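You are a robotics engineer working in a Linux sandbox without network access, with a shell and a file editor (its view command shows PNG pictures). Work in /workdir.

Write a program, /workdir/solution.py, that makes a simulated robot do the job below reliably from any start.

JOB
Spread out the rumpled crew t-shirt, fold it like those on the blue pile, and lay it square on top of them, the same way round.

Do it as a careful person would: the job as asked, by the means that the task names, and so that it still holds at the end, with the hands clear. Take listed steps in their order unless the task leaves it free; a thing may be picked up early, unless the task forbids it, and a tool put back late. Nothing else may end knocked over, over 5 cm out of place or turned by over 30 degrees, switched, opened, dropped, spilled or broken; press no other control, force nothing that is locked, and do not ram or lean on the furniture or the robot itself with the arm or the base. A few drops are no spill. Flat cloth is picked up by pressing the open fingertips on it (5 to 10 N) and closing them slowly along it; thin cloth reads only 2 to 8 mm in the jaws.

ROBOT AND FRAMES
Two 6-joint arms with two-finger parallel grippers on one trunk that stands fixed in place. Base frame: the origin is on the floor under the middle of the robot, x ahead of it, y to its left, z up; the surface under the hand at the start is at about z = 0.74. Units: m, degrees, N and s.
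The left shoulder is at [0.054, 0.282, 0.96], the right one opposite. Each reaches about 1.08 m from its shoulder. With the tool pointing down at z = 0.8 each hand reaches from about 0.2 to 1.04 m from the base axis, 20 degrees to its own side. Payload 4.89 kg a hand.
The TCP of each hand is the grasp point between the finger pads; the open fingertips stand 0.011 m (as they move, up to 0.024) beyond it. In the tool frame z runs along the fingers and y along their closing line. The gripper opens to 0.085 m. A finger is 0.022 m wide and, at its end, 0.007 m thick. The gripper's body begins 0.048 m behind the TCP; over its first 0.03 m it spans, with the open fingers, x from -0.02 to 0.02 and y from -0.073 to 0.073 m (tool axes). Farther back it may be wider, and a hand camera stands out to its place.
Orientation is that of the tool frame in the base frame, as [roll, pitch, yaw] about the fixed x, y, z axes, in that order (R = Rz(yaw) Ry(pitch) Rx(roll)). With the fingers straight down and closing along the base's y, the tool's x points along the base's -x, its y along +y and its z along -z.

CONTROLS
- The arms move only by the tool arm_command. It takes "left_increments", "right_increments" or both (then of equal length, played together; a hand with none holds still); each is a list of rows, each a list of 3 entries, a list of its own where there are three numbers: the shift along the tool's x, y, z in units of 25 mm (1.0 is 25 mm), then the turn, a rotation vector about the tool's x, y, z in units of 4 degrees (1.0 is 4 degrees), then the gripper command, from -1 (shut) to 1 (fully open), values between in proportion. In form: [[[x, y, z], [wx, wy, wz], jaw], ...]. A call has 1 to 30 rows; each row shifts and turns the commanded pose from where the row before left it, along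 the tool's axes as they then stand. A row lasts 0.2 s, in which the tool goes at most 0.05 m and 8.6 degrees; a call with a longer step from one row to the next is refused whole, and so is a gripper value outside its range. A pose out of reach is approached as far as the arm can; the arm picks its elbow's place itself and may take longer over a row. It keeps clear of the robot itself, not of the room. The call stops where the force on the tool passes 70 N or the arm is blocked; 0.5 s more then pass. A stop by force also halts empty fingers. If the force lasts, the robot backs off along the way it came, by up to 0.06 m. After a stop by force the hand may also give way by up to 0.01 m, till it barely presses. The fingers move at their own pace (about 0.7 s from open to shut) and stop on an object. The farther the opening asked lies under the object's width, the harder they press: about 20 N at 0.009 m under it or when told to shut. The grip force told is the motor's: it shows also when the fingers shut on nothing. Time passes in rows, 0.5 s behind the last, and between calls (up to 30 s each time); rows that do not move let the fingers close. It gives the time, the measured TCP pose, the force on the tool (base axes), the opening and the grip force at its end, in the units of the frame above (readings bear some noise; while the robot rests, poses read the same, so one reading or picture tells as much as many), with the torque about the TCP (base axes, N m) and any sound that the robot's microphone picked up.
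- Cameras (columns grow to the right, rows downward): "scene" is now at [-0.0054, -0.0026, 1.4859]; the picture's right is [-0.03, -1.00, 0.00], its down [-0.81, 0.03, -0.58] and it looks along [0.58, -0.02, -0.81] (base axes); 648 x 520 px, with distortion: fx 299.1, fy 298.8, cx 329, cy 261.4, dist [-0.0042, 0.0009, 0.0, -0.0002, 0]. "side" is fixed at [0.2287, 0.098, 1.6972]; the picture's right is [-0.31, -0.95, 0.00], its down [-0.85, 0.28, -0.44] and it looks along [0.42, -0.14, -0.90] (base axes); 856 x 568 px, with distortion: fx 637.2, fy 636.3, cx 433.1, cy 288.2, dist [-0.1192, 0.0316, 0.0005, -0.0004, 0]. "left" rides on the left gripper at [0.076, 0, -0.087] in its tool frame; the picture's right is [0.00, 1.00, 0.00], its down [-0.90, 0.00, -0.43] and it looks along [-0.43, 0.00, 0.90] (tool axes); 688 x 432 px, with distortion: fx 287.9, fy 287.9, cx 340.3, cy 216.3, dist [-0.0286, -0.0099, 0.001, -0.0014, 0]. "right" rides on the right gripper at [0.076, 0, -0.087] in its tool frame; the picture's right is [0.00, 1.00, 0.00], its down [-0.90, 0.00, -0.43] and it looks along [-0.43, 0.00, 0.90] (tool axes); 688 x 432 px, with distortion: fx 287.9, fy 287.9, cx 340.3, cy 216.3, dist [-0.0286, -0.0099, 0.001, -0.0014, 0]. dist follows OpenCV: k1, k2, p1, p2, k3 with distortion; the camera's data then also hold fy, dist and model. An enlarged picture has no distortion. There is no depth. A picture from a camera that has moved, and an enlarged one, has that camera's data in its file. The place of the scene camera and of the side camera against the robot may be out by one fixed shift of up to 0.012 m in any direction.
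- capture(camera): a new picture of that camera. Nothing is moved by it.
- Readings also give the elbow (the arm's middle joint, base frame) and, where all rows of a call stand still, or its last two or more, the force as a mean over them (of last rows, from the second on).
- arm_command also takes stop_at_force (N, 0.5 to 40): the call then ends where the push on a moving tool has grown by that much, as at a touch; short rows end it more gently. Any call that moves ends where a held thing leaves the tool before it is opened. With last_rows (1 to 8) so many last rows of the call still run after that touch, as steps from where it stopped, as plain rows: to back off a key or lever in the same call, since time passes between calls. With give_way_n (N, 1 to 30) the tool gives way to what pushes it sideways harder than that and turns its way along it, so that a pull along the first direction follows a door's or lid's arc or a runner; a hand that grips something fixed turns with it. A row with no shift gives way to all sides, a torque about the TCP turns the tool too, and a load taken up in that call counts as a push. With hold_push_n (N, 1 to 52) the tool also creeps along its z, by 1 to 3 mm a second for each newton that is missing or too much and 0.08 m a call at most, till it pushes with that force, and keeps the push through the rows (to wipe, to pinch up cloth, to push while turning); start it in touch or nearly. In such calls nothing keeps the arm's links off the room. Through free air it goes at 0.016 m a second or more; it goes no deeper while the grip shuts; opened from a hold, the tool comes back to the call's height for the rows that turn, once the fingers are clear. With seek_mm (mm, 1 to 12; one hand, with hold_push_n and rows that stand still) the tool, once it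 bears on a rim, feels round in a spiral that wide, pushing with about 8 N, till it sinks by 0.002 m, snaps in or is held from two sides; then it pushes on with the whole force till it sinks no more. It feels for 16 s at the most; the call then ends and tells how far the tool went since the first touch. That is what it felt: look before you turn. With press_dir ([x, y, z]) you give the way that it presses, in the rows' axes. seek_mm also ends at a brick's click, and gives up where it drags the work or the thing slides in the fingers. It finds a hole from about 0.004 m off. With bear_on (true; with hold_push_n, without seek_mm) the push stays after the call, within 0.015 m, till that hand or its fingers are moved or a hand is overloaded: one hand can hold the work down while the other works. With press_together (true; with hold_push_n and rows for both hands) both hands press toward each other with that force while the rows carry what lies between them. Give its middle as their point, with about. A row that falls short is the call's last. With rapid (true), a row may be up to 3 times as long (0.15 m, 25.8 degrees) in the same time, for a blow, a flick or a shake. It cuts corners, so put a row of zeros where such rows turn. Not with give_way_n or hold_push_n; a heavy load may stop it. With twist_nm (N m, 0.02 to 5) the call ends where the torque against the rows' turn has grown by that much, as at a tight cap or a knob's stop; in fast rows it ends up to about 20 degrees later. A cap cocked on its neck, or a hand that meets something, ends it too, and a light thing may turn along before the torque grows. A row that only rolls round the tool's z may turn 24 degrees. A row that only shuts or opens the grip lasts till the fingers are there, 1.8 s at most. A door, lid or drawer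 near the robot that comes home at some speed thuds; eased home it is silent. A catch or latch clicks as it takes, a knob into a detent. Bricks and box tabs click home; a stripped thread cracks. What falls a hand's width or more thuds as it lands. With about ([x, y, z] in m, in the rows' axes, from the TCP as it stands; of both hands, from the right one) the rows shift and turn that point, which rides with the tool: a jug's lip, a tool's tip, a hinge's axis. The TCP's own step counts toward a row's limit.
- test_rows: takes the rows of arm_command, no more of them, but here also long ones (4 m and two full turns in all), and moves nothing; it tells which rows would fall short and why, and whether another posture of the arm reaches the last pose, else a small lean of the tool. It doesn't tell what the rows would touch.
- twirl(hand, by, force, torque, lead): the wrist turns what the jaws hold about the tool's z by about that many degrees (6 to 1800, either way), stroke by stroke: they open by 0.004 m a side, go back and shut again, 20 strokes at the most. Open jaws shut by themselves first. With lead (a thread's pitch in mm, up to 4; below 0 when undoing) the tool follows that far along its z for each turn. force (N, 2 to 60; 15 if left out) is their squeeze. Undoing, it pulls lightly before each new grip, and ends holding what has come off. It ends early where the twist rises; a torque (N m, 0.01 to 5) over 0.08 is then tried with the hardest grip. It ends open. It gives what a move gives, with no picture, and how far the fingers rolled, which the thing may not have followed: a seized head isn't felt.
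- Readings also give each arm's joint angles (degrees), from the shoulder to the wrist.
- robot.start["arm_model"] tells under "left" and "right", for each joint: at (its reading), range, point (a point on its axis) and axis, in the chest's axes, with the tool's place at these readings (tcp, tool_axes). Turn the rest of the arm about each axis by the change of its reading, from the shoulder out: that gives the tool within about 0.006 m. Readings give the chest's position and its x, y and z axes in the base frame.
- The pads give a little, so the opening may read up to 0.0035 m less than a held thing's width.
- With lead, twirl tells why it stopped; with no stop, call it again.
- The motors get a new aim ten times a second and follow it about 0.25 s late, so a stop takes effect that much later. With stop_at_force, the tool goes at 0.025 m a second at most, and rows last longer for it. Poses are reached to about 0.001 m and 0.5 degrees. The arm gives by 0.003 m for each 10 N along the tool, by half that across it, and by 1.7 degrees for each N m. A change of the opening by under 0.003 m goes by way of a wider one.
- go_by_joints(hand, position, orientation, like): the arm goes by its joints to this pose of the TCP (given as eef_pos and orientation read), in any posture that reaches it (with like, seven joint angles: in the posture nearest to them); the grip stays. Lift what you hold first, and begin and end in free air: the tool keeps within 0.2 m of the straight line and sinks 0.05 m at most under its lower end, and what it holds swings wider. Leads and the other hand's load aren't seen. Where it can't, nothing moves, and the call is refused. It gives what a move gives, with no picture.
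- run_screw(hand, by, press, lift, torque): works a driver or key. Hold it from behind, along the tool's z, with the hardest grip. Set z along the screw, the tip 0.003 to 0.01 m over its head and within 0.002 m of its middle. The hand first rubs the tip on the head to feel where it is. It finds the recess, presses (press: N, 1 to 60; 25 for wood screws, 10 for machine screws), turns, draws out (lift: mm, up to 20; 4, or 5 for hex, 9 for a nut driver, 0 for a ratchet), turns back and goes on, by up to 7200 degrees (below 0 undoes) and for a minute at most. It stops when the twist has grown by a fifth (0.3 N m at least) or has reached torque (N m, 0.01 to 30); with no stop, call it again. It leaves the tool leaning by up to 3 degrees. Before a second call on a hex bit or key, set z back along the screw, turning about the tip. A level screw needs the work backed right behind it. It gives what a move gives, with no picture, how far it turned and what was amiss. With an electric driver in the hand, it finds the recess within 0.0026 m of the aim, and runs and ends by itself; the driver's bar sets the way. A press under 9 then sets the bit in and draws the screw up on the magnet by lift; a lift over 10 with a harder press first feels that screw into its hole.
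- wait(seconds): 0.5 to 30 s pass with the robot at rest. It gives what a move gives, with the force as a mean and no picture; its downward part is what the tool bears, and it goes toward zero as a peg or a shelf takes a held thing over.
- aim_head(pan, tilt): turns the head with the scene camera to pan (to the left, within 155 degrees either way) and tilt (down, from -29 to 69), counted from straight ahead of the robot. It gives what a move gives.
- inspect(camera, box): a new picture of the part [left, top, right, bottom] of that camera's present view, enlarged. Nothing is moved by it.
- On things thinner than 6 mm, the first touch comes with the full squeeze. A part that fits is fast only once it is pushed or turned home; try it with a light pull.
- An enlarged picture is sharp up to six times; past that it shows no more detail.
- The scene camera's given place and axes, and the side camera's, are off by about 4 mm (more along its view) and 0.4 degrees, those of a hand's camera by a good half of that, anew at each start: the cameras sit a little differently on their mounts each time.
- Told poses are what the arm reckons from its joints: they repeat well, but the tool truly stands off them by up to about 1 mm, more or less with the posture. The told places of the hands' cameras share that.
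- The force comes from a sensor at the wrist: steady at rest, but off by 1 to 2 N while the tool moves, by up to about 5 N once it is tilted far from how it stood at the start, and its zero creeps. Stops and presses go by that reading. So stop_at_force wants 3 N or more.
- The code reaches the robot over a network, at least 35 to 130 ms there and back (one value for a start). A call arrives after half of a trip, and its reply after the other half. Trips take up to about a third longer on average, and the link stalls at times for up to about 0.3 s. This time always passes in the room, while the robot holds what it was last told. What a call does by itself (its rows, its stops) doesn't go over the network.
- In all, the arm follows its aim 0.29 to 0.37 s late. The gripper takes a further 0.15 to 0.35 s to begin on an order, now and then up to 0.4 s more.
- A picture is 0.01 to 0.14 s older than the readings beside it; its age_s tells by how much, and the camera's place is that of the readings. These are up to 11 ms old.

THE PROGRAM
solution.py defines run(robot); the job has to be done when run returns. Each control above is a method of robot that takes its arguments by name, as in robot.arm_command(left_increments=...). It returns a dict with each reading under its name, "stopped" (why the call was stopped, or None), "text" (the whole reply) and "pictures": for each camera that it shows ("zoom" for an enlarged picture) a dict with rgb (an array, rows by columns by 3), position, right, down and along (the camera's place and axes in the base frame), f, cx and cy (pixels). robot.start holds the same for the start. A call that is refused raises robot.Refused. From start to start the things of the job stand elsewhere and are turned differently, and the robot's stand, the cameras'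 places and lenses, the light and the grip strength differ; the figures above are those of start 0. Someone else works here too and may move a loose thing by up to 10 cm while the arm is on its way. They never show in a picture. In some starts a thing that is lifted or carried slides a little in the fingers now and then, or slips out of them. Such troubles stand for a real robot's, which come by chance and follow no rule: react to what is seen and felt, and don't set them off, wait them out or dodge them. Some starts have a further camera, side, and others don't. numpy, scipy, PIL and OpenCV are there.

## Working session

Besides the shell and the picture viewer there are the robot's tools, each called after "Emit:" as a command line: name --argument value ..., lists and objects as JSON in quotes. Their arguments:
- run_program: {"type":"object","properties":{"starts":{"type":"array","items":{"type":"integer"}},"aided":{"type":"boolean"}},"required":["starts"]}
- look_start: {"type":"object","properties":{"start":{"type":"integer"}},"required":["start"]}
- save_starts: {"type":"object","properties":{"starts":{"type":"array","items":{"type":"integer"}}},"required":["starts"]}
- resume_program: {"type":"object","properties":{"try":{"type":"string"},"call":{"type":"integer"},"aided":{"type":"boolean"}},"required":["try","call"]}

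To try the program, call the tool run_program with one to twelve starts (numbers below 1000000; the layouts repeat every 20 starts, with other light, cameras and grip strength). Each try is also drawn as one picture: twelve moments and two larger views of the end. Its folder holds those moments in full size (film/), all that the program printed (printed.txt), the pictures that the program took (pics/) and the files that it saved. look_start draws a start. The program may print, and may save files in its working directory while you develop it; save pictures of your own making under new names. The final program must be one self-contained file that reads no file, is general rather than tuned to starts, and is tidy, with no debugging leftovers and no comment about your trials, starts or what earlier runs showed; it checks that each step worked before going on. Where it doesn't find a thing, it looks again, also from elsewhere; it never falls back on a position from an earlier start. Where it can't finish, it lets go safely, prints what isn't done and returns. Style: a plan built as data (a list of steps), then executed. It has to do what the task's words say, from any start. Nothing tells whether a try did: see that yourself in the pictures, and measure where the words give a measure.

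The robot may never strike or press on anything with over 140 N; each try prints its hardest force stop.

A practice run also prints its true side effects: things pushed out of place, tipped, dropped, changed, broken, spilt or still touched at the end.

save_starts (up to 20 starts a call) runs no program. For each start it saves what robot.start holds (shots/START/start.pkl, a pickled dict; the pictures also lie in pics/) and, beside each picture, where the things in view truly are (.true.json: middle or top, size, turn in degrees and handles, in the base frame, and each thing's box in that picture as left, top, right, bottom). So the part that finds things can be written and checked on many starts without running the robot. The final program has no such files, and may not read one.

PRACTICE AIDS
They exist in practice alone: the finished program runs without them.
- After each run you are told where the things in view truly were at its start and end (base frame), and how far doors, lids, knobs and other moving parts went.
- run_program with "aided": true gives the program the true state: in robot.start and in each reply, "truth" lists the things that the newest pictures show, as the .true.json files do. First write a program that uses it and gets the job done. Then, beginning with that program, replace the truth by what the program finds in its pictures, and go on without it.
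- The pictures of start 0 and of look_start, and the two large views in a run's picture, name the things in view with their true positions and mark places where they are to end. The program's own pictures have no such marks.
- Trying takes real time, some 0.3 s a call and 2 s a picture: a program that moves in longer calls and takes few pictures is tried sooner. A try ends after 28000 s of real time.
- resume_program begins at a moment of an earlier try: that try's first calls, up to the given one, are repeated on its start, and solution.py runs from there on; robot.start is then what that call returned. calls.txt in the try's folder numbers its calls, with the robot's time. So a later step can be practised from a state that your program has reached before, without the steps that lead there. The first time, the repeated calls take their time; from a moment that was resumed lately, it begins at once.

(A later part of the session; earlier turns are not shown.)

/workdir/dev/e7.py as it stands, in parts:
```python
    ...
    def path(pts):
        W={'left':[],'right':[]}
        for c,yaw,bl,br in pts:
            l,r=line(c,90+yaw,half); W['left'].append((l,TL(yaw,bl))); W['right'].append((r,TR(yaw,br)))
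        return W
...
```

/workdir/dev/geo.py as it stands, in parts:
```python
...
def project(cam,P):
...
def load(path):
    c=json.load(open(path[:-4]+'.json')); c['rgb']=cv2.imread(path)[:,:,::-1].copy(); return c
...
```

Emit:
run_program --starts '[0,1,3,4,6,8,11,12,13,14,17,18]' --aided true

```text
start 0: the program ran to its end; ended at 16 s after 13 calls; force stops 0; side effects: none; picture: runs/013_start0/film.png
truly, at the start (base frame, m): blue t-shirt middle [0.482, 0.02, 0.754], its own corners (two of the hem, then the upper outer ends) [[0.736, -0.156, 0.746], [0.694, 0.237, 0.741], [0.343, 0.274, 0.746], [0.363, -0.187, 0.745]], the middle of its top edge [0.363, 0.033, 0.776], 44% lying open; folded blue t-shirt middle [0.532, -0.419, 0.769], turned -89.0 degrees; folded blue t-shirt middle [0.549, -0.414, 0.749], turned -91.0 degrees; white wiping cloth middle [0.554, 0.527, 0.758], its own corners [[0.595, 0.443, 0.741], [0.518, 0.48, 0.741], [0.507, 0.527, 0.741], [0.59, 0.657, 0.741]], 30% lying open
truly, at the end (base frame, m): blue t-shirt middle [0.482, 0.02, 0.754], its own corners (two of the hem, then the upper outer ends) [[0.736, -0.156, 0.746], [0.694, 0.237, 0.741], [0.343, 0.274, 0.746], [0.363, -0.187, 0.745]], the middle of its top edge [0.363, 0.033, 0.776], 44% lying open; folded blue t-shirt middle [0.532, -0.419, 0.769], turned -89.0 degrees; folded blue t-shirt middle [0.549, -0.414, 0.749], turned -91.0 degrees; white wiping cloth middle [0.554, 0.527, 0.758], its own corners [[0.595, 0.443, 0.741], [0.518, 0.48, 0.741], [0.507, 0.527, 0.741], [0.59, 0.657, 0.741]], 30% lying open
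[0.0|0s] start L p=[0.707 0.259 1.008] F=[0. 0. 0.] w=85.2 g=0.0 R p=[ 0.671 -0.393  1.067] F=[0. 0. 0.] w=85.2 g=0.1 
[2.0|3s] park L p=[0.62 0.42 1.1 ] F=[ 0.3 -0.1  0. ] w=0.0 g=16.2 R p=[ 0.6  -0.36  1.1 ] F=[ 0.   0.2 -0.1] w=0.0 g=16.4 
dict_keys(['stopped', 'text', 'clock', 'left_eef_pos', 'left_orientation', 'left_contact_force', 'left_torque', 'left_grip_width', 'left_finger_force', 'left_joint angles', 'left_elbow', 'right_eef_pos', 'right_orientation', 'right_contact_force', 'right_torque', 'right_grip_width', 'right_finger_force', 'right_joint angles', 'right_elbow', 'chest position', 'chest axes', 'head pan, tilt', 'truth', 'pictures'])
[104, 167, 551, 376] (520, 648, 3) dict_keys(['position', 'right', 'down', 'along', 'f', 'cx', 'cy', 'age_s', 'rgb'])
[5.6|9s] cal L p=[0.471 0.249 0.88 ] F=[ 0.4  0.4 -0.4] w=0.0 g=16.2 R p=[ 0.47  -0.249  0.88 ] F=[ 0.2 -0.3  0.7] w=0.0 g=16.3 
[8.3|14s] cal L p=[0.8   0.25  0.879] F=[-0.3  0.3 -0.5] w=0.0 g=16.5 R p=[ 0.801 -0.251  0.878] F=[ 0.1  0.1 -0.2] w=0.0 g=16.0 
[10.7|20s] over L p=[0.8   0.25  0.879] F=[-0.3  0.2 -0.1] w=0.0 g=16.1 R p=[ 0.532 -0.359  0.879] F=[0.3 0.  0.2] w=0.0 g=16.4 
[15.0|25s] touch L p=[0.8   0.25  0.879] F=[-0.4  0.2  0. ] w=0.0 g=16.1 R p=[ 0.531 -0.359  0.801] F=[-1.   0.1  2.3] w=0.0 g=9.9 stopped in row 5 (right hand): the force on the tool changed by as much as was asked; the commanded pose now lies on the row's line, as far along as the tool got
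[16.1|28s] up L p=[0.8   0.25  0.879] F=[-0.2  0.1  0.4] w=0.0 g=16.0 R p=[ 0.532 -0.359  0.88 ] F=[-0.3  0.2 -0.2] w=0.0 g=16.4

start 1: the program ran to its end; ended at 17 s after 13 calls; force stops 0; side effects: none; picture: runs/013_start1/film.png
truly, at the start (base frame, m): blue t-shirt middle [0.559, 0.045, 0.754], its own corners (two of the hem, then the upper outer ends) [[0.768, -0.182, 0.746], [0.813, 0.21, 0.741], [0.477, 0.322, 0.746], [0.396, -0.132, 0.745]], the middle of its top edge [0.445, 0.083, 0.776], 44% lying open; folded blue t-shirt middle [0.532, -0.419, 0.769], turned -89.0 degrees; folded blue t-shirt middle [0.549, -0.414, 0.749], turned -91.0 degrees; white wiping cloth middle [0.554, 0.527, 0.758], its own corners [[0.595, 0.443, 0.741], [0.518, 0.48, 0.741], [0.507, 0.528, 0.741], [0.589, 0.658, 0.741]], 30% lying open
truly, at the end (base frame, m): blue t-shirt middle [0.559, 0.045, 0.754], its own corners (two of the hem, then the upper outer ends) [[0.768, -0.182, 0.746], [0.813, 0.21, 0.741], [0.477, 0.322, 0.746], [0.396, -0.132, 0.745]], the middle of its top edge [0.445, 0.083, 0.776], 44% lying open; folded blue t-shirt middle [0.532, -0.419, 0.769], turned -89.0 degrees; folded blue t-shirt middle [0.549, -0.414, 0.749], turned -91.0 degrees; white wiping cloth middle [0.554, 0.527, 0.758], its own corners [[0.595, 0.443, 0.741], [0.518, 0.48, 0.741], [0.507, 0.528, 0.741], [0.589, 0.658, 0.741]], 30% lying open
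[0.0|0s] start L p=[0.532 0.177 1.018] F=[0. 0. 0.] w=85.2 g=0.0 R p=[ 0.662 -0.345  1.003] F=[0. 0. 0.] w=85.2 g=0.0 
[2.1|2s] park L p=[0.62 0.42 1.1 ] F=[-0.3 -0.1  0. ] w=0.0 g=28.3 R p=[ 0.6  -0.36  1.1 ] F=[ 0.2  0.2 -0.1] w=0.0 g=25.8 
dict_keys(['stopped', 'text', 'clock', 'left_eef_pos', 'left_orientation', 'left_contact_force', 'left_torque', 'left_grip_width', 'left_finger_force', 'left_joint angles', 'left_elbow', 'right_eef_pos', 'right_orientation', 'right_contact_force', 'right_torque', 'right_grip_width', 'right_finger_force', 'right_joint angles', 'right_elbow', 'chest position', 'chest axes', 'head pan, tilt', 'truth', 'pictures'])
[120, 175, 534, 369] (520, 648, 3) dict_keys(['position', 'right', 'down', 'along', 'f', 'cx', 'cy', 'age_s', 'rgb'])
[5.8|9s] cal L p=[0.471 0.251 0.878] F=[0.6 0.4 1. ] w=0.0 g=27.7 R p=[ 0.47  -0.249  0.88 ] F=[ 0.2  0.5 -1.1] w=0.0 g=25.3 
[8.5|16s] cal L p=[0.8   0.25  0.881] F=[-0.4  0.1  0.4] w=0.0 g=28.1 R p=[ 0.8  -0.25  0.88] F=[-0.1 -0.4 -0.3] w=0.0 g=25.9 
[11.2|24s] over L p=[0.8   0.249 0.88 ] F=[ 0.3  0.4 -0.2] w=0.0 g=28.2 R p=[ 0.532 -0.358  0.878] F=[ 0.2  0.3 -0.6] w=0.0 g=25.1 
[15.6|31s] touch L p=[0.8  0.25 0.88] F=[0.4 0.2 0. ] w=0.0 g=28.1 R p=[ 0.531 -0.359  0.801] F=[0.2 0.6 3.4] w=0.0 g=25.1 stopped in row 5 (right hand): the force on the tool changed by as much as was asked; the commanded pose now lies on the row's line, as far along as the tool got
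[16.8|35s] up L p=[0.8   0.249 0.88 ] F=[ 0.2 -0.2  0.3] w=0.0 g=28.4 R p=[ 0.533 -0.359  0.879] F=[-0.3 -0.4 -0.2] w=0.0 g=26.0

start 3: the program ran to its end; ended at 17 s after 13 calls; force stops 0; side effects: none; picture: runs/013_start3/film.png
truly, at the start (base frame, m): blue t-shirt middle [0.692, 0.03, 0.754], its own corners (two of the hem, then the upper outer ends) [[0.943, -0.148, 0.746], [0.906, 0.244, 0.741], [0.555, 0.285, 0.746], [0.57, -0.176, 0.745]], the middle of its top edge [0.573, 0.044, 0.776], 44% lying open; folded blue t-shirt middle [0.732, -0.419, 0.769], turned -89.0 degrees; folded blue t-shirt middle [0.749, -0.414, 0.749], turned -91.0 degrees
truly, at the end (base frame, m): blue t-shirt middle [0.692, 0.03, 0.754], its own corners (two of the hem, then the upper outer ends) [[0.943, -0.148, 0.746], [0.906, 0.244, 0.741], [0.555, 0.285, 0.746], [0.57, -0.176, 0.745]], the middle of its top edge [0.573, 0.044, 0.776], 44% lying open; folded blue t-shirt middle [0.732, -0.419, 0.769], turned -89.0 degrees; folded blue t-shirt middle [0.749, -0.414, 0.749], turned -91.0 degrees; white wiping cloth middle [0.754, 0.527, 0.758], its own corners [[0.795, 0.443, 0.741], [0.718, 0.48, 0.741], [0.707, 0.528, 0.741], [0.789, 0.658, 0.741]], 30% lying open; orange wiping cloth middle [0.515, 0.554, 0.755], its own corners [[0.471, 0.433, 0.75], [0.509, 0.512, 0.741], [0.58, 0.657, 0.741], [0.61, 0.535, 0.741]], 32% lying open
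[0.0|0s] start L p=[0.524 0.201 1.082] F=[0. 0. 0.] w=85.1 g=0.0 R p=[ 0.647 -0.316  1.065] F=[0. 0. 0.] w=85.1 g=0.0 
[2.2|3s] park L p=[0.62 0.42 1.1 ] F=[-0.4 -0.3  0. ] w=0.0 g=19.5 R p=[ 0.6  -0.36  1.1 ] F=[ 0.7  0.3 -0.3] w=0.0 g=18.4 
dict_keys(['stopped', 'text', 'clock', 'left_eef_pos', 'left_orientation', 'left_contact_force', 'left_torque', 'left_grip_width', 'left_finger_force', 'left_joint angles', 'left_elbow', 'right_eef_pos', 'right_orientation', 'right_contact_force', 'right_torque', 'right_grip_width', 'right_finger_force', 'right_joint angles', 'right_elbow', 'chest position', 'chest axes', 'head pan, tilt', 'truth', 'pictures'])
[131, 143, 514, 305] (520, 648, 3) dict_keys(['position', 'right', 'down', 'along', 'f', 'cx', 'cy', 'age_s', 'rgb'])
[6.2|10s] cal L p=[0.471 0.251 0.879] F=[0.2 0.6 0.4] w=0.0 g=19.5 R p=[ 0.471 -0.251  0.879] F=[-0.2 -0.4  0.1] w=0.0 g=17.8 
[9.1|18s] cal L p=[0.8   0.251 0.881] F=[-0.1 -0.2  0.1] w=0.0 g=19.2 R p=[ 0.8   -0.25   0.879] F=[ 0.  -0.3 -0.8] w=0.0 g=17.9 
[11.1|24s] over L p=[0.8   0.251 0.881] F=[-0.2 -0.1  0.3] w=0.0 g=18.9 R p=[ 0.732 -0.359  0.879] F=[-0.2 -0.1 -0.4] w=0.0 g=17.9 
[15.3|30s] touch L p=[0.8   0.251 0.881] F=[ 0.1 -0.2 -0.1] w=0.0 g=19.2 R p=[ 0.732 -0.359  0.802] F=[-0.2 -0.7 -0.2] w=0.0 g=17.8 stopped in row 5 (right hand): the force on the tool changed by as much as was asked; the commanded pose now lies on the row's line, as far along as the tool got
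[16.5|34s] up L p=[0.8   0.251 0.881] F=[-0.1  0.   0.2] w=0.0 g=18.8 R p=[ 0.731 -0.359  0.88 ] F=[-0.2  0.   0.3] w=0.0 g=18.1

start 4: the program ran to its end; ended at 17 s after 13 calls; force stops 0; side effects: none; picture: runs/013_start4/film.png
truly, at the start (base frame, m): blue t-shirt middle [0.535, 0.015, 0.754], its own corners (two of the hem, then the upper outer ends) [[0.784, -0.167, 0.746], [0.753, 0.227, 0.741], [0.402, 0.272, 0.746], [0.41, -0.19, 0.745]], the middle of its top edge [0.416, 0.031, 0.776], 44% lying open; folded blue t-shirt middle [0.532, -0.419, 0.769], turned -89.0 degrees; folded blue t-shirt middle [0.549, -0.414, 0.749], turned -91.0 degrees; white wiping cloth middle [0.554, 0.527, 0.758], its own corners [[0.595, 0.443, 0.741], [0.518, 0.48, 0.741], [0.507, 0.527, 0.741], [0.59, 0.657, 0.741]], 30% lying open
truly, at the end (base frame, m): blue t-shirt middle [0.535, 0.015, 0.754], its own corners (two of the hem, then the upper outer ends) [[0.784, -0.167, 0.746], [0.753, 0.227, 0.741], [0.402, 0.272, 0.746], [0.41, -0.19, 0.745]], the middle of its top edge [0.416, 0.031, 0.776], 44% lying open; folded blue t-shirt middle [0.532, -0.419, 0.769], turned -89.0 degrees; folded blue t-shirt middle [0.549, -0.414, 0.749], turned -91.0 degrees; white wiping cloth middle [0.554, 0.527, 0.758], its own corners [[0.595, 0.443, 0.741], [0.518, 0.48, 0.741], [0.507, 0.527, 0.741], [0.59, 0.657, 0.741]], 30% lying open
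[0.0|0s] start L p=[0.518 0.214 1.044] F=[0. 0. 0.] w=85.0 g=0.0 R p=[ 0.656 -0.294  1.003] F=[0. 0. 0.] w=85.0 g=0.1 
[1.9|3s] park L p=[0.62  0.421 1.1  ] F=[-0.5  0.5  0.3] w=0.0 g=35.5 R p=[ 0.6   -0.36   1.099] F=[-0.5 -0.3 -0.4] w=0.0 g=32.8 
dict_keys(['stopped', 'text', 'clock', 'left_eef_pos', 'left_orientation', 'left_contact_force', 'left_torque', 'left_grip_width', 'left_finger_force', 'left_joint angles', 'left_elbow', 'right_eef_pos', 'right_orientation', 'right_contact_force', 'right_torque', 'right_grip_width', 'right_finger_force', 'right_joint angles', 'right_elbow', 'chest position', 'chest axes', 'head pan, tilt', 'truth', 'pictures'])
[83, 158, 572, 387] (520, 648, 3) dict_keys(['position', 'right', 'down', 'along', 'f', 'cx', 'cy', 'age_s', 'rgb'])
[5.9|11s] cal L p=[0.471 0.25  0.878] F=[1.  0.8 0.1] w=0.0 g=35.5 R p=[ 0.47  -0.251  0.88 ] F=[-0.1 -0.4 -0.2] w=0.0 g=32.3 
[8.7|18s] cal L p=[0.8   0.249 0.881] F=[-0.3  0.6  0.3] w=0.0 g=35.5 R p=[ 0.8  -0.25  0.88] F=[-0.2 -0.4  0.2] w=0.0 g=32.5 
[11.5|27s] over L p=[0.8   0.248 0.881] F=[0.3 0.3 0.3] w=0.0 g=35.6 R p=[ 0.531 -0.359  0.878] F=[ 0.9 -0.4  0. ] w=0.0 g=31.9 
[15.9|34s] touch L p=[0.8   0.249 0.881] F=[0.4 0.4 0.3] w=0.0 g=35.1 R p=[ 0.532 -0.359  0.801] F=[-1.4 -0.1  2.8] w=0.0 g=34.1 stopped in row 5 (right hand): the force on the tool changed by as much as was asked; the commanded pose now lies on the row's line, as far along as the tool got
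[17.0|38s] up L p=[0.8   0.249 0.88 ] F=[ 0.   0.  -0.4] w=0.0 g=35.6 R p=[ 0.532 -0.359  0.879] F=[-0.2  0.3 -1.2] w=0.0 g=32.5

start 6: the program ran to its end; ended at 16 s after 13 calls; force stops 0; side effects: none; picture: runs/013_start6/film.png
truly, at the start (base frame, m): blue t-shirt middle [0.556, 0.035, 0.754], its own corners (two of the hem, then the upper outer ends) [[0.787, -0.171, 0.746], [0.793, 0.224, 0.741], [0.448, 0.303, 0.746], [0.411, -0.157, 0.745]], the middle of its top edge [0.439, 0.062, 0.776], 44% lying open; folded blue t-shirt middle [0.532, -0.419, 0.769], turned -89.0 degrees; folded blue t-shirt middle [0.549, -0.414, 0.749], turned -91.0 degrees; white wiping cloth middle [0.554, 0.527, 0.758], its own corners [[0.595, 0.443, 0.741], [0.518, 0.48, 0.741], [0.507, 0.528, 0.741], [0.589, 0.658, 0.741]], 30% lying open
truly, at the end (base frame, m): blue t-shirt middle [0.556, 0.035, 0.754], its own corners (two of the hem, then the upper outer ends) [[0.787, -0.171, 0.746], [0.793, 0.224, 0.741], [0.448, 0.303, 0.746], [0.411, -0.157, 0.745]], the middle of its top edge [0.439, 0.062, 0.776], 44% lying open; folded blue t-shirt middle [0.532, -0.419, 0.769], turned -89.0 degrees; folded blue t-shirt middle [0.549, -0.414, 0.749], turned -91.0 degrees; white wiping cloth middle [0.554, 0.527, 0.758], its own corners [[0.595, 0.443, 0.741], [0.518, 0.48, 0.741], [0.507, 0.528, 0.741], [0.589, 0.658, 0.741]], 30% lying open
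[0.0|0s] start L p=[0.535 0.169 1.012] F=[0. 0. 0.] w=85.1 g=0.1 R p=[ 0.649 -0.322  1.01 ] F=[0. 0. 0.] w=85.1 g=0.2 
[2.1|2s] park L p=[0.62  0.42  1.101] F=[-0.3 -0.4  0. ] w=0.0 g=19.6 R p=[ 0.6   -0.361  1.1  ] F=[-0.2 -0.1  0. ] w=0.0 g=18.9 
dict_keys(['stopped', 'text', 'clock', 'left_eef_pos', 'left_orientation', 'left_contact_force', 'left_torque', 'left_grip_width', 'left_finger_force', 'left_joint angles', 'left_elbow', 'right_eef_pos', 'right_orientation', 'right_contact_force', 'right_torque', 'right_grip_width', 'right_finger_force', 'right_joint angles', 'right_elbow', 'chest position', 'chest axes', 'head pan, tilt', 'truth', 'pictures'])
[124, 176, 530, 366] (520, 648, 3) dict_keys(['position', 'right', 'down', 'along', 'f', 'cx', 'cy', 'age_s', 'rgb'])
[5.9|10s] cal L p=[0.47  0.25  0.879] F=[ 0.  -0.5  0.4] w=0.0 g=19.8 R p=[ 0.469 -0.251  0.88 ] F=[ 0.3 -0.3 -0.2] w=0.0 g=19.5 
[8.6|16s] cal L p=[0.801 0.249 0.879] F=[-0.2  0.1  0.3] w=0.0 g=19.5 R p=[ 0.801 -0.248  0.88 ] F=[0.  0.2 0.6] w=0.0 g=19.6 
[11.1|24s] over L p=[0.8  0.25 0.88] F=[0.2 0.1 0.1] w=0.0 g=19.4 R p=[ 0.531 -0.36   0.879] F=[ 0.5 -0.1  0.7] w=0.0 g=19.4 
[15.2|30s] touch L p=[0.8  0.25 0.88] F=[ 0.1 -0.3 -0.1] w=0.0 g=19.4 R p=[ 0.533 -0.359  0.802] F=[0.3 0.  0.1] w=0.0 g=19.3 stopped in row 5 (right hand): the force on the tool changed by as much as was asked; the commanded pose now lies on the row's line, as far along as the tool got
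[16.3|33s] up L p=[0.8   0.25  0.879] F=[ 0.3 -0.3  0.1] w=0.0 g=19.3 R p=[ 0.532 -0.36   0.88 ] F=[ 0.6 -0.6 -0.1] w=0.0 g=19.2

start 8: the program ran to its end; ended at 16 s after 13 calls; force stops 0; side effects: none; picture: runs/013_start8/film.png
truly, at the start (base frame, m): blue t-shirt middle [0.629, -0.023, 0.754], its own corners (two of the hem, then the upper outer ends) [[0.879, -0.206, 0.746], [0.846, 0.188, 0.741], [0.496, 0.234, 0.746], [0.504, -0.227, 0.745]], the middle of its top edge [0.511, -0.008, 0.776], 44% lying open; folded blue t-shirt middle [0.632, -0.419, 0.769], turned -89.0 degrees; folded blue t-shirt middle [0.649, -0.414, 0.749], turned -91.0 degrees; white wiping cloth middle [0.654, 0.527, 0.758], its own corners [[0.695, 0.443, 0.741], [0.618, 0.48, 0.741], [0.607, 0.528, 0.741], [0.689, 0.658, 0.741]], 30% lying open
truly, at the end (base frame, m): blue t-shirt middle [0.629, -0.023, 0.754], its own corners (two of the hem, then the upper outer ends) [[0.879, -0.206, 0.746], [0.846, 0.188, 0.741], [0.496, 0.234, 0.746], [0.504, -0.227, 0.745]], the middle of its top edge [0.511, -0.008, 0.776], 44% lying open; folded blue t-shirt middle [0.632, -0.419, 0.769], turned -89.0 degrees; folded blue t-shirt middle [0.649, -0.414, 0.749], turned -91.0 degrees; white wiping cloth middle [0.654, 0.527, 0.758], its own corners [[0.695, 0.443, 0.741], [0.618, 0.48, 0.741], [0.607, 0.528, 0.741], [0.689, 0.658, 0.741]], 30% lying open
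[0.0|0s] start L p=[0.628 0.185 1.039] F=[0. 0. 0.] w=85.3 g=0.1 R p=[ 0.52  -0.307  1.009] F=[0. 0. 0.] w=85.3 g=0.1 
[2.2|2s] park L p=[0.62 0.42 1.1 ] F=[-0.6  0.   0.7] w=0.0 g=21.0 R p=[ 0.6  -0.36  1.1 ] F=[ 0.3 -0.1 -0.1] w=0.0 g=23.6 
dict_keys(['stopped', 'text', 'clock', 'left_eef_pos', 'left_orientation', 'left_contact_force', 'left_torque', 'left_grip_width', 'left_finger_force', 'left_joint angles', 'left_elbow', 'right_eef_pos', 'right_orientation', 'right_contact_force', 'right_torque', 'right_grip_width', 'right_finger_force', 'right_joint angles', 'right_elbow', 'chest position', 'chest axes', 'head pan, tilt', 'truth', 'pictures'])
[110, 150, 538, 341] (520, 648, 3) dict_keys(['position', 'right', 'down', 'along', 'f', 'cx', 'cy', 'age_s', 'rgb'])
[5.8|10s] cal L p=[0.47  0.25  0.881] F=[ 0.2  0.3 -0.4] w=0.0 g=20.8 R p=[ 0.47  -0.251  0.88 ] F=[-0.2  0.4  0.6] w=0.0 g=23.7 
[8.5|18s] cal L p=[0.8   0.252 0.881] F=[-0.6 -0.3 -0.7] w=0.0 g=21.6 R p=[ 0.8   -0.249  0.878] F=[ 0.8 -0.7  0.3] w=0.0 g=23.3 
[10.7|23s] over L p=[0.799 0.252 0.881] F=[ 0.7 -0.2  0.5] w=0.0 g=21.1 R p=[ 0.631 -0.359  0.88 ] F=[0.3 0.4 0.5] w=0.0 g=23.3 
[14.9|28s] touch L p=[0.799 0.252 0.881] F=[-0.2  0.2  0. ] w=0.0 g=21.1 R p=[ 0.632 -0.359  0.802] F=[-1.2  0.4  2.5] w=0.0 g=23.1 stopped in row 5 (right hand): the force on the tool changed by as much as was asked; the commanded pose now lies on the row's line, as far along as the tool got
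[16.1|31s] up L p=[0.799 0.252 0.881] F=[ 0.1  0.2 -0.9] w=0.0 g=21.0 R p=[ 0.631 -0.359  0.879] F=[-0.1  0.4  0.4] w=0.0 g=23.1

start 11: the program ran to its end; ended at 16 s after 13 calls; force stops 0; side effects: none; picture: runs/013_start11/film.png
truly, at the start (base frame, m): blue t-shirt middle [0.533, 0.03, 0.754], its own corners (two of the hem, then the upper outer ends) [[0.77, -0.168, 0.746], [0.764, 0.226, 0.741], [0.418, 0.295, 0.746], [0.396, -0.166, 0.745]], the middle of its top edge [0.416, 0.053, 0.776], 44% lying open; folded blue t-shirt middle [0.532, -0.419, 0.769], turned -89.0 degrees; folded blue t-shirt middle [0.549, -0.414, 0.749], turned -91.0 degrees; white wiping cloth middle [0.554, 0.527, 0.758], its own corners [[0.595, 0.443, 0.741], [0.518, 0.48, 0.741], [0.507, 0.527, 0.741], [0.59, 0.657, 0.741]], 30% lying open
truly, at the end (base frame, m): blue t-shirt middle [0.533, 0.03, 0.754], its own corners (two of the hem, then the upper outer ends) [[0.77, -0.168, 0.746], [0.764, 0.226, 0.741], [0.418, 0.295, 0.746], [0.396, -0.166, 0.745]], the middle of its top edge [0.416, 0.053, 0.776], 44% lying open; folded blue t-shirt middle [0.532, -0.419, 0.769], turned -89.0 degrees; folded blue t-shirt middle [0.549, -0.414, 0.749], turned -91.0 degrees; white wiping cloth middle [0.554, 0.527, 0.758], its own corners [[0.595, 0.443, 0.741], [0.518, 0.48, 0.741], [0.507, 0.527, 0.741], [0.59, 0.657, 0.741]], 30% lying open
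[0.0|0s] start L p=[0.697 0.295 0.985] F=[0. 0. 0.] w=85.3 g=0.1 R p=[ 0.609 -0.26   1.046] F=[0. 0. 0.] w=85.3 g=0.1 
[1.7|2s] park L p=[0.619 0.42  1.1  ] F=[ 0.1  0.3 -0.1] w=0.0 g=30.5 R p=[ 0.599 -0.36   1.099] F=[ 0.1  0.5 -0.2] w=0.0 g=30.3 
dict_keys(['stopped', 'text', 'clock', 'left_eef_pos', 'left_orientation', 'left_contact_force', 'left_torque', 'left_grip_width', 'left_finger_force', 'left_joint angles', 'left_elbow', 'right_eef_pos', 'right_orientation', 'right_contact_force', 'right_torque', 'right_grip_width', 'right_finger_force', 'right_joint angles', 'right_elbow', 'chest position', 'chest axes', 'head pan, tilt', 'truth', 'pictures'])
[135, 181, 519, 360] (520, 648, 3) dict_keys(['position', 'right', 'down', 'along', 'f', 'cx', 'cy', 'age_s', 'rgb'])
[5.5|9s] cal L p=[0.47  0.251 0.879] F=[-0.5  0.2 -1.2] w=0.0 g=30.2 R p=[ 0.47 -0.25  0.88] F=[1.5 0.6 0.3] w=0.0 g=30.3 
[8.2|15s] cal L p=[0.8   0.249 0.88 ] F=[-0.2  0.2 -0.5] w=0.0 g=30.5 R p=[ 0.801 -0.251  0.878] F=[0.2 0.2 0.5] w=0.0 g=30.4 
[10.8|21s] over L p=[0.8   0.249 0.88 ] F=[ 0.   0.  -0.6] w=0.0 g=30.7 R p=[ 0.531 -0.36   0.879] F=[ 0.3  0.5 -0.2] w=0.0 g=30.3 
[15.0|26s] touch L p=[0.8   0.249 0.879] F=[ 0.2  0.1 -0.6] w=0.0 g=30.7 R p=[ 0.532 -0.359  0.802] F=[0.7 0.3 0.5] w=0.0 g=28.0 stopped in row 5 (right hand): the force on the tool changed by as much as was asked; the commanded pose now lies on the row's line, as far along as the tool got
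[16.1|29s] up L p=[0.8   0.249 0.879] F=[-0.5 -0.1  0.2] w=0.0 g=30.4 R p=[ 0.532 -0.359  0.88 ] F=[ 0.6  0.1 -0.3] w=0.0 g=30.7

start 12: the program ran to its end; ended at 16 s after 13 calls; force stops 0; side effects: none; picture: runs/013_start12/film.png
truly, at the start (base frame, m): blue t-shirt middle [0.579, -0.073, 0.754], its own corners (two of the hem, then the upper outer ends) [[0.829, -0.256, 0.746], [0.796, 0.138, 0.741], [0.447, 0.183, 0.746], [0.454, -0.277, 0.745]], the middle of its top edge [0.461, -0.058, 0.776], 44% lying open; folded blue t-shirt middle [0.582, -0.469, 0.769], turned -89.0 degrees; folded blue t-shirt middle [0.599, -0.464, 0.749], turned -91.0 degrees
truly, at the end (base frame, m): blue t-shirt middle [0.579, -0.073, 0.754], its own corners (two of the hem, then the upper outer ends) [[0.829, -0.256, 0.746], [0.796, 0.138, 0.741], [0.447, 0.183, 0.746], [0.454, -0.277, 0.745]], the middle of its top edge [0.461, -0.058, 0.776], 44% lying open; folded blue t-shirt middle [0.582, -0.469, 0.769], turned -89.0 degrees; folded blue t-shirt middle [0.599, -0.464, 0.749], turned -91.0 degrees; white wiping cloth middle [0.604, 0.477, 0.758], its own corners [[0.645, 0.393, 0.741], [0.568, 0.43, 0.741], [0.557, 0.477, 0.741], [0.64, 0.607, 0.741]], 30% lying open
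[0.0|0s] start L p=[0.54  0.151 1.07 ] F=[0. 0. 0.] w=85.2 g=0.1 R p=[ 0.508 -0.238  1.063] F=[0. 0. 0.] w=85.2 g=0.0 
[2.4|3s] park L p=[0.62  0.42  1.099] F=[0.1 0.2 0.5] w=0.0 g=32.0 R p=[ 0.6  -0.36  1.1 ] F=[-0.8  0.6 -0.4] w=0.0 g=32.9 
dict_keys(['stopped', 'text', 'clock', 'left_eef_pos', 'left_orientation', 'left_contact_force', 'left_torque', 'left_grip_width', 'left_finger_force', 'left_joint angles', 'left_elbow', 'right_eef_pos', 'right_orientation', 'right_contact_force', 'right_torque', 'right_grip_width', 'right_finger_force', 'right_joint angles', 'right_elbow', 'chest position', 'chest axes', 'head pan, tilt', 'truth', 'pictures'])
[142, 166, 545, 350] (520, 648, 3) dict_keys(['position', 'right', 'down', 'along', 'f', 'cx', 'cy', 'age_s', 'rgb'])
[6.0|13s] cal L p=[0.471 0.25  0.88 ] F=[-0.4 -0.2  0.3] w=0.0 g=32.2 R p=[ 0.471 -0.25   0.88 ] F=[0.3 0.2 0.6] w=0.0 g=32.9 
[8.7|19s] cal L p=[0.8   0.25  0.881] F=[ 0.3 -0.2  0.1] w=0.0 g=32.1 R p=[ 0.8   -0.249  0.88 ] F=[-0.2  0.4  0.4] w=0.0 g=32.7 
[11.1|24s] over L p=[0.8   0.25  0.881] F=[0.6 0.2 0. ] w=0.0 g=32.2 R p=[ 0.581 -0.409  0.88 ] F=[-0.1  0.1 -0.6] w=0.0 g=33.0 
[15.3|29s] touch L p=[0.8   0.25  0.881] F=[ 0.3  0.  -0.4] w=0.0 g=31.9 R p=[ 0.583 -0.409  0.802] F=[-0.1  0.   0.2] w=0.0 g=32.9 stopped in row 5 (right hand): the force on the tool changed by as much as was asked; the commanded pose now lies on the row's line, as far along as the tool got
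[16.4|32s] up L p=[0.8   0.25  0.881] F=[-0.1  0.2 -0.1] w=0.0 g=32.6 R p=[ 0.582 -0.41   0.88 ] F=[-0.1  0.4 -0.3] w=0.0 g=32.4

start 13: the program ran to its end; ended at 18 s after 13 calls; force stops 0; side effects: none; picture: runs/013_start13/film.png
truly, at the start (base frame, m): blue t-shirt middle [0.529, -0.073, 0.754], its own corners (two of the hem, then the upper outer ends) [[0.779, -0.256, 0.746], [0.746, 0.138, 0.741], [0.396, 0.184, 0.746], [0.404, -0.277, 0.745]], the middle of its top edge [0.411, -0.058, 0.776], 44% lying open; folded blue t-shirt middle [0.532, -0.469, 0.769], turned -89.0 degrees; folded blue t-shirt middle [0.549, -0.464, 0.749], turned -91.0 degrees; white wiping cloth middle [0.554, 0.477, 0.758], its own corners [[0.595, 0.393, 0.741], [0.518, 0.43, 0.741], [0.507, 0.478, 0.741], [0.589, 0.608, 0.741]], 30% lying open
truly, at the end (base frame, m): blue t-shirt middle [0.529, -0.073, 0.754], its own corners (two of the hem, then the upper outer ends) [[0.779, -0.256, 0.746], [0.746, 0.138, 0.741], [0.396, 0.184, 0.746], [0.404, -0.277, 0.745]], the middle of its top edge [0.411, -0.058, 0.776], 44% lying open; folded blue t-shirt middle [0.532, -0.469, 0.769], turned -89.0 degrees; folded blue t-shirt middle [0.549, -0.464, 0.749], turned -91.0 degrees; white wiping cloth middle [0.554, 0.477, 0.758], its own corners [[0.595, 0.393, 0.741], [0.518, 0.43, 0.741], [0.507, 0.478, 0.741], [0.589, 0.608, 0.741]], 30% lying open
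[0.0|0s] start L p=[0.652 0.247 1.062] F=[0. 0. 0.] w=85.2 g=0.1 R p=[ 0.566 -0.35   1.052] F=[0. 0. 0.] w=85.2 g=0.0 
[1.8|2s] park L p=[0.62  0.42  1.101] F=[0.5 0.5 0. ] w=0.0 g=19.3 R p=[ 0.6   -0.36   1.099] F=[-0.4 -0.1  0.3] w=0.0 g=19.3 
dict_keys(['stopped', 'text', 'clock', 'left_eef_pos', 'left_orientation', 'left_contact_force', 'left_torque', 'left_grip_width', 'left_finger_force', 'left_joint angles', 'left_elbow', 'right_eef_pos', 'right_orientation', 'right_contact_force', 'right_torque', 'right_grip_width', 'right_finger_force', 'right_joint angles', 'right_elbow', 'chest position', 'chest axes', 'head pan, tilt', 'truth', 'pictures'])
[142, 174, 549, 365] (520, 648, 3) dict_keys(['position', 'right', 'down', 'along', 'f', 'cx', 'cy', 'age_s', 'rgb'])
[5.6|10s] cal L p=[0.469 0.251 0.881] F=[0.6 0.5 0.5] w=0.0 g=19.5 R p=[ 0.469 -0.25   0.881] F=[0.1 0.2 0.1] w=0.0 g=19.5 
[8.5|17s] cal L p=[0.801 0.25  0.879] F=[0.  0.  0.1] w=0.0 g=19.4 R p=[ 0.8   -0.251  0.88 ] F=[0.2 0.  0. ] w=0.0 g=19.6 
[12.1|25s] over L p=[0.8   0.25  0.879] F=[-0.1  0.3 -0.1] w=0.0 g=19.4 R p=[ 0.532 -0.409  0.879] F=[-0.5  0.3 -0.2] w=0.0 g=20.0 
[16.6|33s] touch L p=[0.8   0.25  0.879] F=[-0.1  0.1 -0.1] w=0.0 g=19.0 R p=[ 0.532 -0.408  0.8  ] F=[-1.9  0.2  2.9] w=0.0 g=13.8 stopped in row 5 (right hand): the force on the tool changed by as much as was asked; the commanded pose now lies on the row's line, as far along as the tool got
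[17.8|37s] up L p=[0.8   0.25  0.879] F=[ 0.2  0.2 -0.1] w=0.0 g=19.8 R p=[ 0.533 -0.409  0.879] F=[-0.2  0.  -0.1] w=0.0 g=19.7

start 14: the program ran to its end; ended at 17 s after 13 calls; force stops 0; side effects: none; picture: runs/013_start14/film.png
truly, at the start (base frame, m): blue t-shirt middle [0.55, 0.037, 0.754], its own corners (two of the hem, then the upper outer ends) [[0.838, -0.071, 0.746], [0.702, 0.299, 0.741], [0.353, 0.249, 0.746], [0.484, -0.194, 0.745]], the middle of its top edge [0.431, 0.021, 0.776], 44% lying open; folded blue t-shirt middle [0.532, -0.419, 0.769], turned -89.0 degrees; folded blue t-shirt middle [0.549, -0.414, 0.749], turned -91.0 degrees
truly, at the end (base frame, m): blue t-shirt middle [0.55, 0.037, 0.754], its own corners (two of the hem, then the upper outer ends) [[0.838, -0.071, 0.746], [0.702, 0.299, 0.741], [0.353, 0.249, 0.746], [0.484, -0.194, 0.745]], the middle of its top edge [0.431, 0.021, 0.776], 44% lying open; folded blue t-shirt middle [0.532, -0.419, 0.769], turned -89.0 degrees; folded blue t-shirt middle [0.549, -0.414, 0.749], turned -91.0 degrees; white wiping cloth middle [0.554, 0.527, 0.758], its own corners [[0.595, 0.443, 0.741], [0.518, 0.48, 0.741], [0.507, 0.527, 0.741], [0.59, 0.657, 0.741]], 30% lying open
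[0.0|0s] start L p=[0.536 0.164 1.083] F=[0. 0. 0.] w=85.3 g=0.1 R p=[ 0.661 -0.249  1.083] F=[0. 0. 0.] w=85.3 g=0.0 
[2.2|2s] park L p=[0.62 0.42 1.1 ] F=[-0.1  0.3  0.4] w=0.0 g=24.4 R p=[ 0.6  -0.36  1.1 ] F=[ 0.3 -0.3  0.5] w=0.0 g=26.0 
dict_keys(['stopped', 'text', 'clock', 'left_eef_pos', 'left_orientation', 'left_contact_force', 'left_torque', 'left_grip_width', 'left_finger_force', 'left_joint angles', 'left_elbow', 'right_eef_pos', 'right_orientation', 'right_contact_force', 'right_torque', 'right_grip_width', 'right_finger_force', 'right_joint angles', 'right_elbow', 'chest position', 'chest axes', 'head pan, tilt', 'truth', 'pictures'])
[134, 180, 521, 361] (520, 648, 3) dict_keys(['position', 'right', 'down', 'along', 'f', 'cx', 'cy', 'age_s', 'rgb'])
[6.0|10s] cal L p=[0.471 0.251 0.878] F=[ 1.   0.5 -0.5] w=0.0 g=24.5 R p=[ 0.469 -0.25   0.88 ] F=[0.9 0.5 0.8] w=0.0 g=25.4 
[8.8|16s] cal L p=[0.8   0.251 0.879] F=[ 0.2  0.3 -0.1] w=0.0 g=24.2 R p=[ 0.801 -0.252  0.879] F=[0.4 0.4 0.7] w=0.0 g=25.4 
[11.5|23s] over L p=[0.8   0.251 0.879] F=[ 0.1  0.2 -0.1] w=0.0 g=24.4 R p=[ 0.531 -0.359  0.88 ] F=[ 0.8 -0.2 -0.1] w=0.0 g=26.0 
[16.0|31s] touch L p=[0.8   0.251 0.879] F=[0.3 0.  0. ] w=0.0 g=23.8 R p=[ 0.532 -0.359  0.8  ] F=[-2.3  0.   4.3] w=0.0 g=23.0 stopped in row 5 (right hand): the force on the tool changed by as much as was asked; the commanded pose now lies on the row's line, as far along as the tool got
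[17.1|35s] up L p=[0.8   0.251 0.879] F=[-0.2  0.5  0.3] w=0.0 g=24.5 R p=[ 0.533 -0.36   0.879] F=[ 0.6 -0.6  0.2] w=0.0 g=25.8

start 17: the program ran to its end; ended at 17 s after 13 calls; force stops 0; side effects: none; picture: runs/013_start17/film.png
truly, at the start (base frame, m): blue t-shirt middle [0.524, 0.002, 0.754], its own corners (two of the hem, then the upper outer ends) [[0.774, -0.179, 0.746], [0.741, 0.214, 0.741], [0.391, 0.259, 0.746], [0.4, -0.202, 0.745]], the middle of its top edge [0.405, 0.018, 0.776], 44% lying open; folded blue t-shirt middle [0.532, -0.419, 0.769], turned -89.0 degrees; folded blue t-shirt middle [0.549, -0.414, 0.749], turned -91.0 degrees
truly, at the end (base frame, m): blue t-shirt middle [0.524, 0.002, 0.754], its own corners (two of the hem, then the upper outer ends) [[0.774, -0.179, 0.746], [0.741, 0.214, 0.741], [0.391, 0.259, 0.746], [0.4, -0.202, 0.745]], the middle of its top edge [0.405, 0.018, 0.776], 44% lying open; folded blue t-shirt middle [0.532, -0.419, 0.769], turned -89.0 degrees; folded blue t-shirt middle [0.549, -0.414, 0.749], turned -91.0 degrees; white wiping cloth middle [0.554, 0.527, 0.758], its own corners [[0.595, 0.443, 0.741], [0.518, 0.48, 0.741], [0.507, 0.527, 0.741], [0.59, 0.657, 0.741]], 30% lying open
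[0.0|0s] start L p=[0.542 0.144 1.069] F=[0. 0. 0.] w=85.1 g=0.1 R p=[ 0.613 -0.261  1.049] F=[0. 0. 0.] w=85.1 g=0.1 
[2.4|3s] park L p=[0.62  0.42  1.099] F=[-0.3 -0.1 -0.6] w=0.0 g=34.5 R p=[ 0.6  -0.36  1.1 ] F=[ 0.5  0.6 -0.1] w=0.0 g=34.3 
dict_keys(['stopped', 'text', 'clock', 'left_eef_pos', 'left_orientation', 'left_contact_force', 'left_torque', 'left_grip_width', 'left_finger_force', 'left_joint angles', 'left_elbow', 'right_eef_pos', 'right_orientation', 'right_contact_force', 'right_torque', 'right_grip_width', 'right_finger_force', 'right_joint angles', 'right_elbow', 'chest position', 'chest axes', 'head pan, tilt', 'truth', 'pictures'])
[113, 171, 542, 371] (520, 648, 3) dict_keys(['position', 'right', 'down', 'along', 'f', 'cx', 'cy', 'age_s', 'rgb'])
[6.3|13s] cal L p=[0.471 0.249 0.88 ] F=[ 0.3  0.  -0.1] w=0.0 g=33.8 R p=[ 0.471 -0.251  0.879] F=[ 0.  -0.5 -0.2] w=0.0 g=34.3 
[9.1|19s] cal L p=[0.8   0.25  0.881] F=[0.2 0.1 0.4] w=0.0 g=33.7 R p=[ 0.8  -0.25  0.88] F=[ 0.4 -0.5 -0.3] w=0.0 g=34.7 
[11.6|25s] over L p=[0.8   0.249 0.881] F=[-0.3 -0.2 -0.3] w=0.0 g=34.1 R p=[ 0.531 -0.359  0.879] F=[ 0.3 -0.3  0.3] w=0.0 g=34.4 
[15.8|31s] touch L p=[0.8   0.25  0.881] F=[ 0.1 -0.2 -0.7] w=0.0 g=34.1 R p=[ 0.532 -0.359  0.801] F=[0.3 0.5 0.4] w=0.0 g=32.7 stopped in row 5 (right hand): the force on the tool changed by as much as was asked; the commanded pose now lies on the row's line, as far along as the tool got
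[16.9|35s] up L p=[0.8   0.25  0.881] F=[-0.1 -0.8 -0.1] w=0.0 g=34.2 R p=[ 0.532 -0.359  0.881] F=[ 0.3 -0.1 -0.6] w=0.0 g=34.9

start 18: the program ran to its end; ended at 16 s after 13 calls; force stops 0; side effects: none; picture: runs/013_start18/film.png
truly, at the start (base frame, m): blue t-shirt middle [0.553, -0.003, 0.754], its own corners (two of the hem, then the upper outer ends) [[0.815, -0.167, 0.746], [0.756, 0.223, 0.741], [0.403, 0.244, 0.746], [0.443, -0.216, 0.745]], the middle of its top edge [0.434, 0.005, 0.776], 44% lying open; folded blue t-shirt middle [0.532, -0.469, 0.769], turned -89.0 degrees; folded blue t-shirt middle [0.549, -0.464, 0.749], turned -91.0 degrees; white wiping cloth middle [0.554, 0.477, 0.758], its own corners [[0.595, 0.393, 0.741], [0.518, 0.43, 0.741], [0.507, 0.477, 0.741], [0.59, 0.607, 0.741]], 30% lying open
truly, at the end (base frame, m): blue t-shirt middle [0.553, -0.003, 0.754], its own corners (two of the hem, then the upper outer ends) [[0.815, -0.167, 0.746], [0.756, 0.223, 0.741], [0.403, 0.244, 0.746], [0.443, -0.216, 0.745]], the middle of its top edge [0.434, 0.005, 0.776], 44% lying open; folded blue t-shirt middle [0.532, -0.469, 0.769], turned -89.0 degrees; folded blue t-shirt middle [0.549, -0.464, 0.749], turned -91.0 degrees; white wiping cloth middle [0.554, 0.477, 0.758], its own corners [[0.595, 0.393, 0.741], [0.518, 0.43, 0.741], [0.507, 0.477, 0.741], [0.59, 0.607, 0.741]], 30% lying open
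[0.0|0s] start L p=[0.542 0.142 1.024] F=[0. 0. 0.] w=85.2 g=0.1 R p=[ 0.61  -0.446  1.01 ] F=[0. 0. 0.] w=85.2 g=0.1 
[2.3|2s] park L p=[0.62 0.42 1.1 ] F=[-1.2 -0.1 -0.2] w=0.0 g=30.6 R p=[ 0.599 -0.36   1.101] F=[-0.3  0.7 -0.4] w=0.0 g=29.8 
dict_keys(['stopped', 'text', 'clock', 'left_eef_pos', 'left_orientation', 'left_contact_force', 'left_torque', 'left_grip_width', 'left_finger_force', 'left_joint angles', 'left_elbow', 'right_eef_pos', 'right_orientation', 'right_contact_force', 'right_torque', 'right_grip_width', 'right_finger_force', 'right_joint angles', 'right_elbow', 'chest position', 'chest axes', 'head pan, tilt', 'truth', 'pictures'])
[96, 154, 603, 392] (520, 648, 3) dict_keys(['position', 'right', 'down', 'along', 'f', 'cx', 'cy', 'age_s', 'rgb'])
[5.9|9s] cal L p=[0.469 0.249 0.88 ] F=[ 0.1 -0.9 -0.1] w=0.0 g=30.0 R p=[ 0.47 -0.25  0.88] F=[1.  0.2 0. ] w=0.0 g=29.8 
[8.7|15s] cal L p=[0.8   0.25  0.879] F=[-0.4 -0.7 -0.2] w=0.0 g=30.9 R p=[ 0.8   -0.249  0.879] F=[-0.5 -0.1 -0.5] w=0.0 g=29.7 
[11.1|21s] over L p=[0.801 0.249 0.879] F=[-0.3 -0.4  0.8] w=0.0 g=30.7 R p=[ 0.532 -0.41   0.88 ] F=[ 0.2  0.4 -0.1] w=0.0 g=29.8 
[15.2|27s] touch L p=[0.801 0.25  0.879] F=[-0.2 -0.2 -0.4] w=0.0 g=30.6 R p=[ 0.531 -0.409  0.803] F=[ 0.3 -0.3 -0.5] w=0.0 g=29.9 stopped in row 5 (right hand): the force on the tool changed by as much as was asked; the commanded pose now lies on the row's line, as far along as the tool got
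[16.3|30s] up L p=[0.8   0.25  0.879] F=[-0.5 -0.5  0.1] w=0.0 g=30.1 R p=[ 0.532 -0.41   0.88 ] F=[-0.4  0.4 -1.4] w=0.0 g=29.1
```

```bash
cd /workdir/dev; python3 - <<'E'
import sys,glob; sys.path.insert(0,'/workdir/dev')
from geo import *
rows=[];z=[]
for i in (0,3,6,13,14,18):
    d=pickle.load(open(f'/workdir/runs/013_start{i}/cal.pkl','rb'))
    ims=[]
    for p,R,c in d['tips']:
        im=c['rgb'][:,:,::-1].copy()
        for a in (-.007,.007):
          for b in (-.011,.011):
            u=project(c,p+R@[b,a,0.024]); cv2.circle(im,tuple(int(v) for v in u),2,(0,0,255),-1)
        ims.append(cv2.resize(im,(324,260),interpolation=cv2.INTER_AREA))
    rows.append(np.hstack(ims+[cv2.resize(d['zoom']['rgb'][60:460,:,::-1],(421,260),interpolation=cv2.INTER_AREA)]))
cv2.imwrite('/workdir/v/b.png',np.vstack(rows))
E
```

```text
(no output)
```

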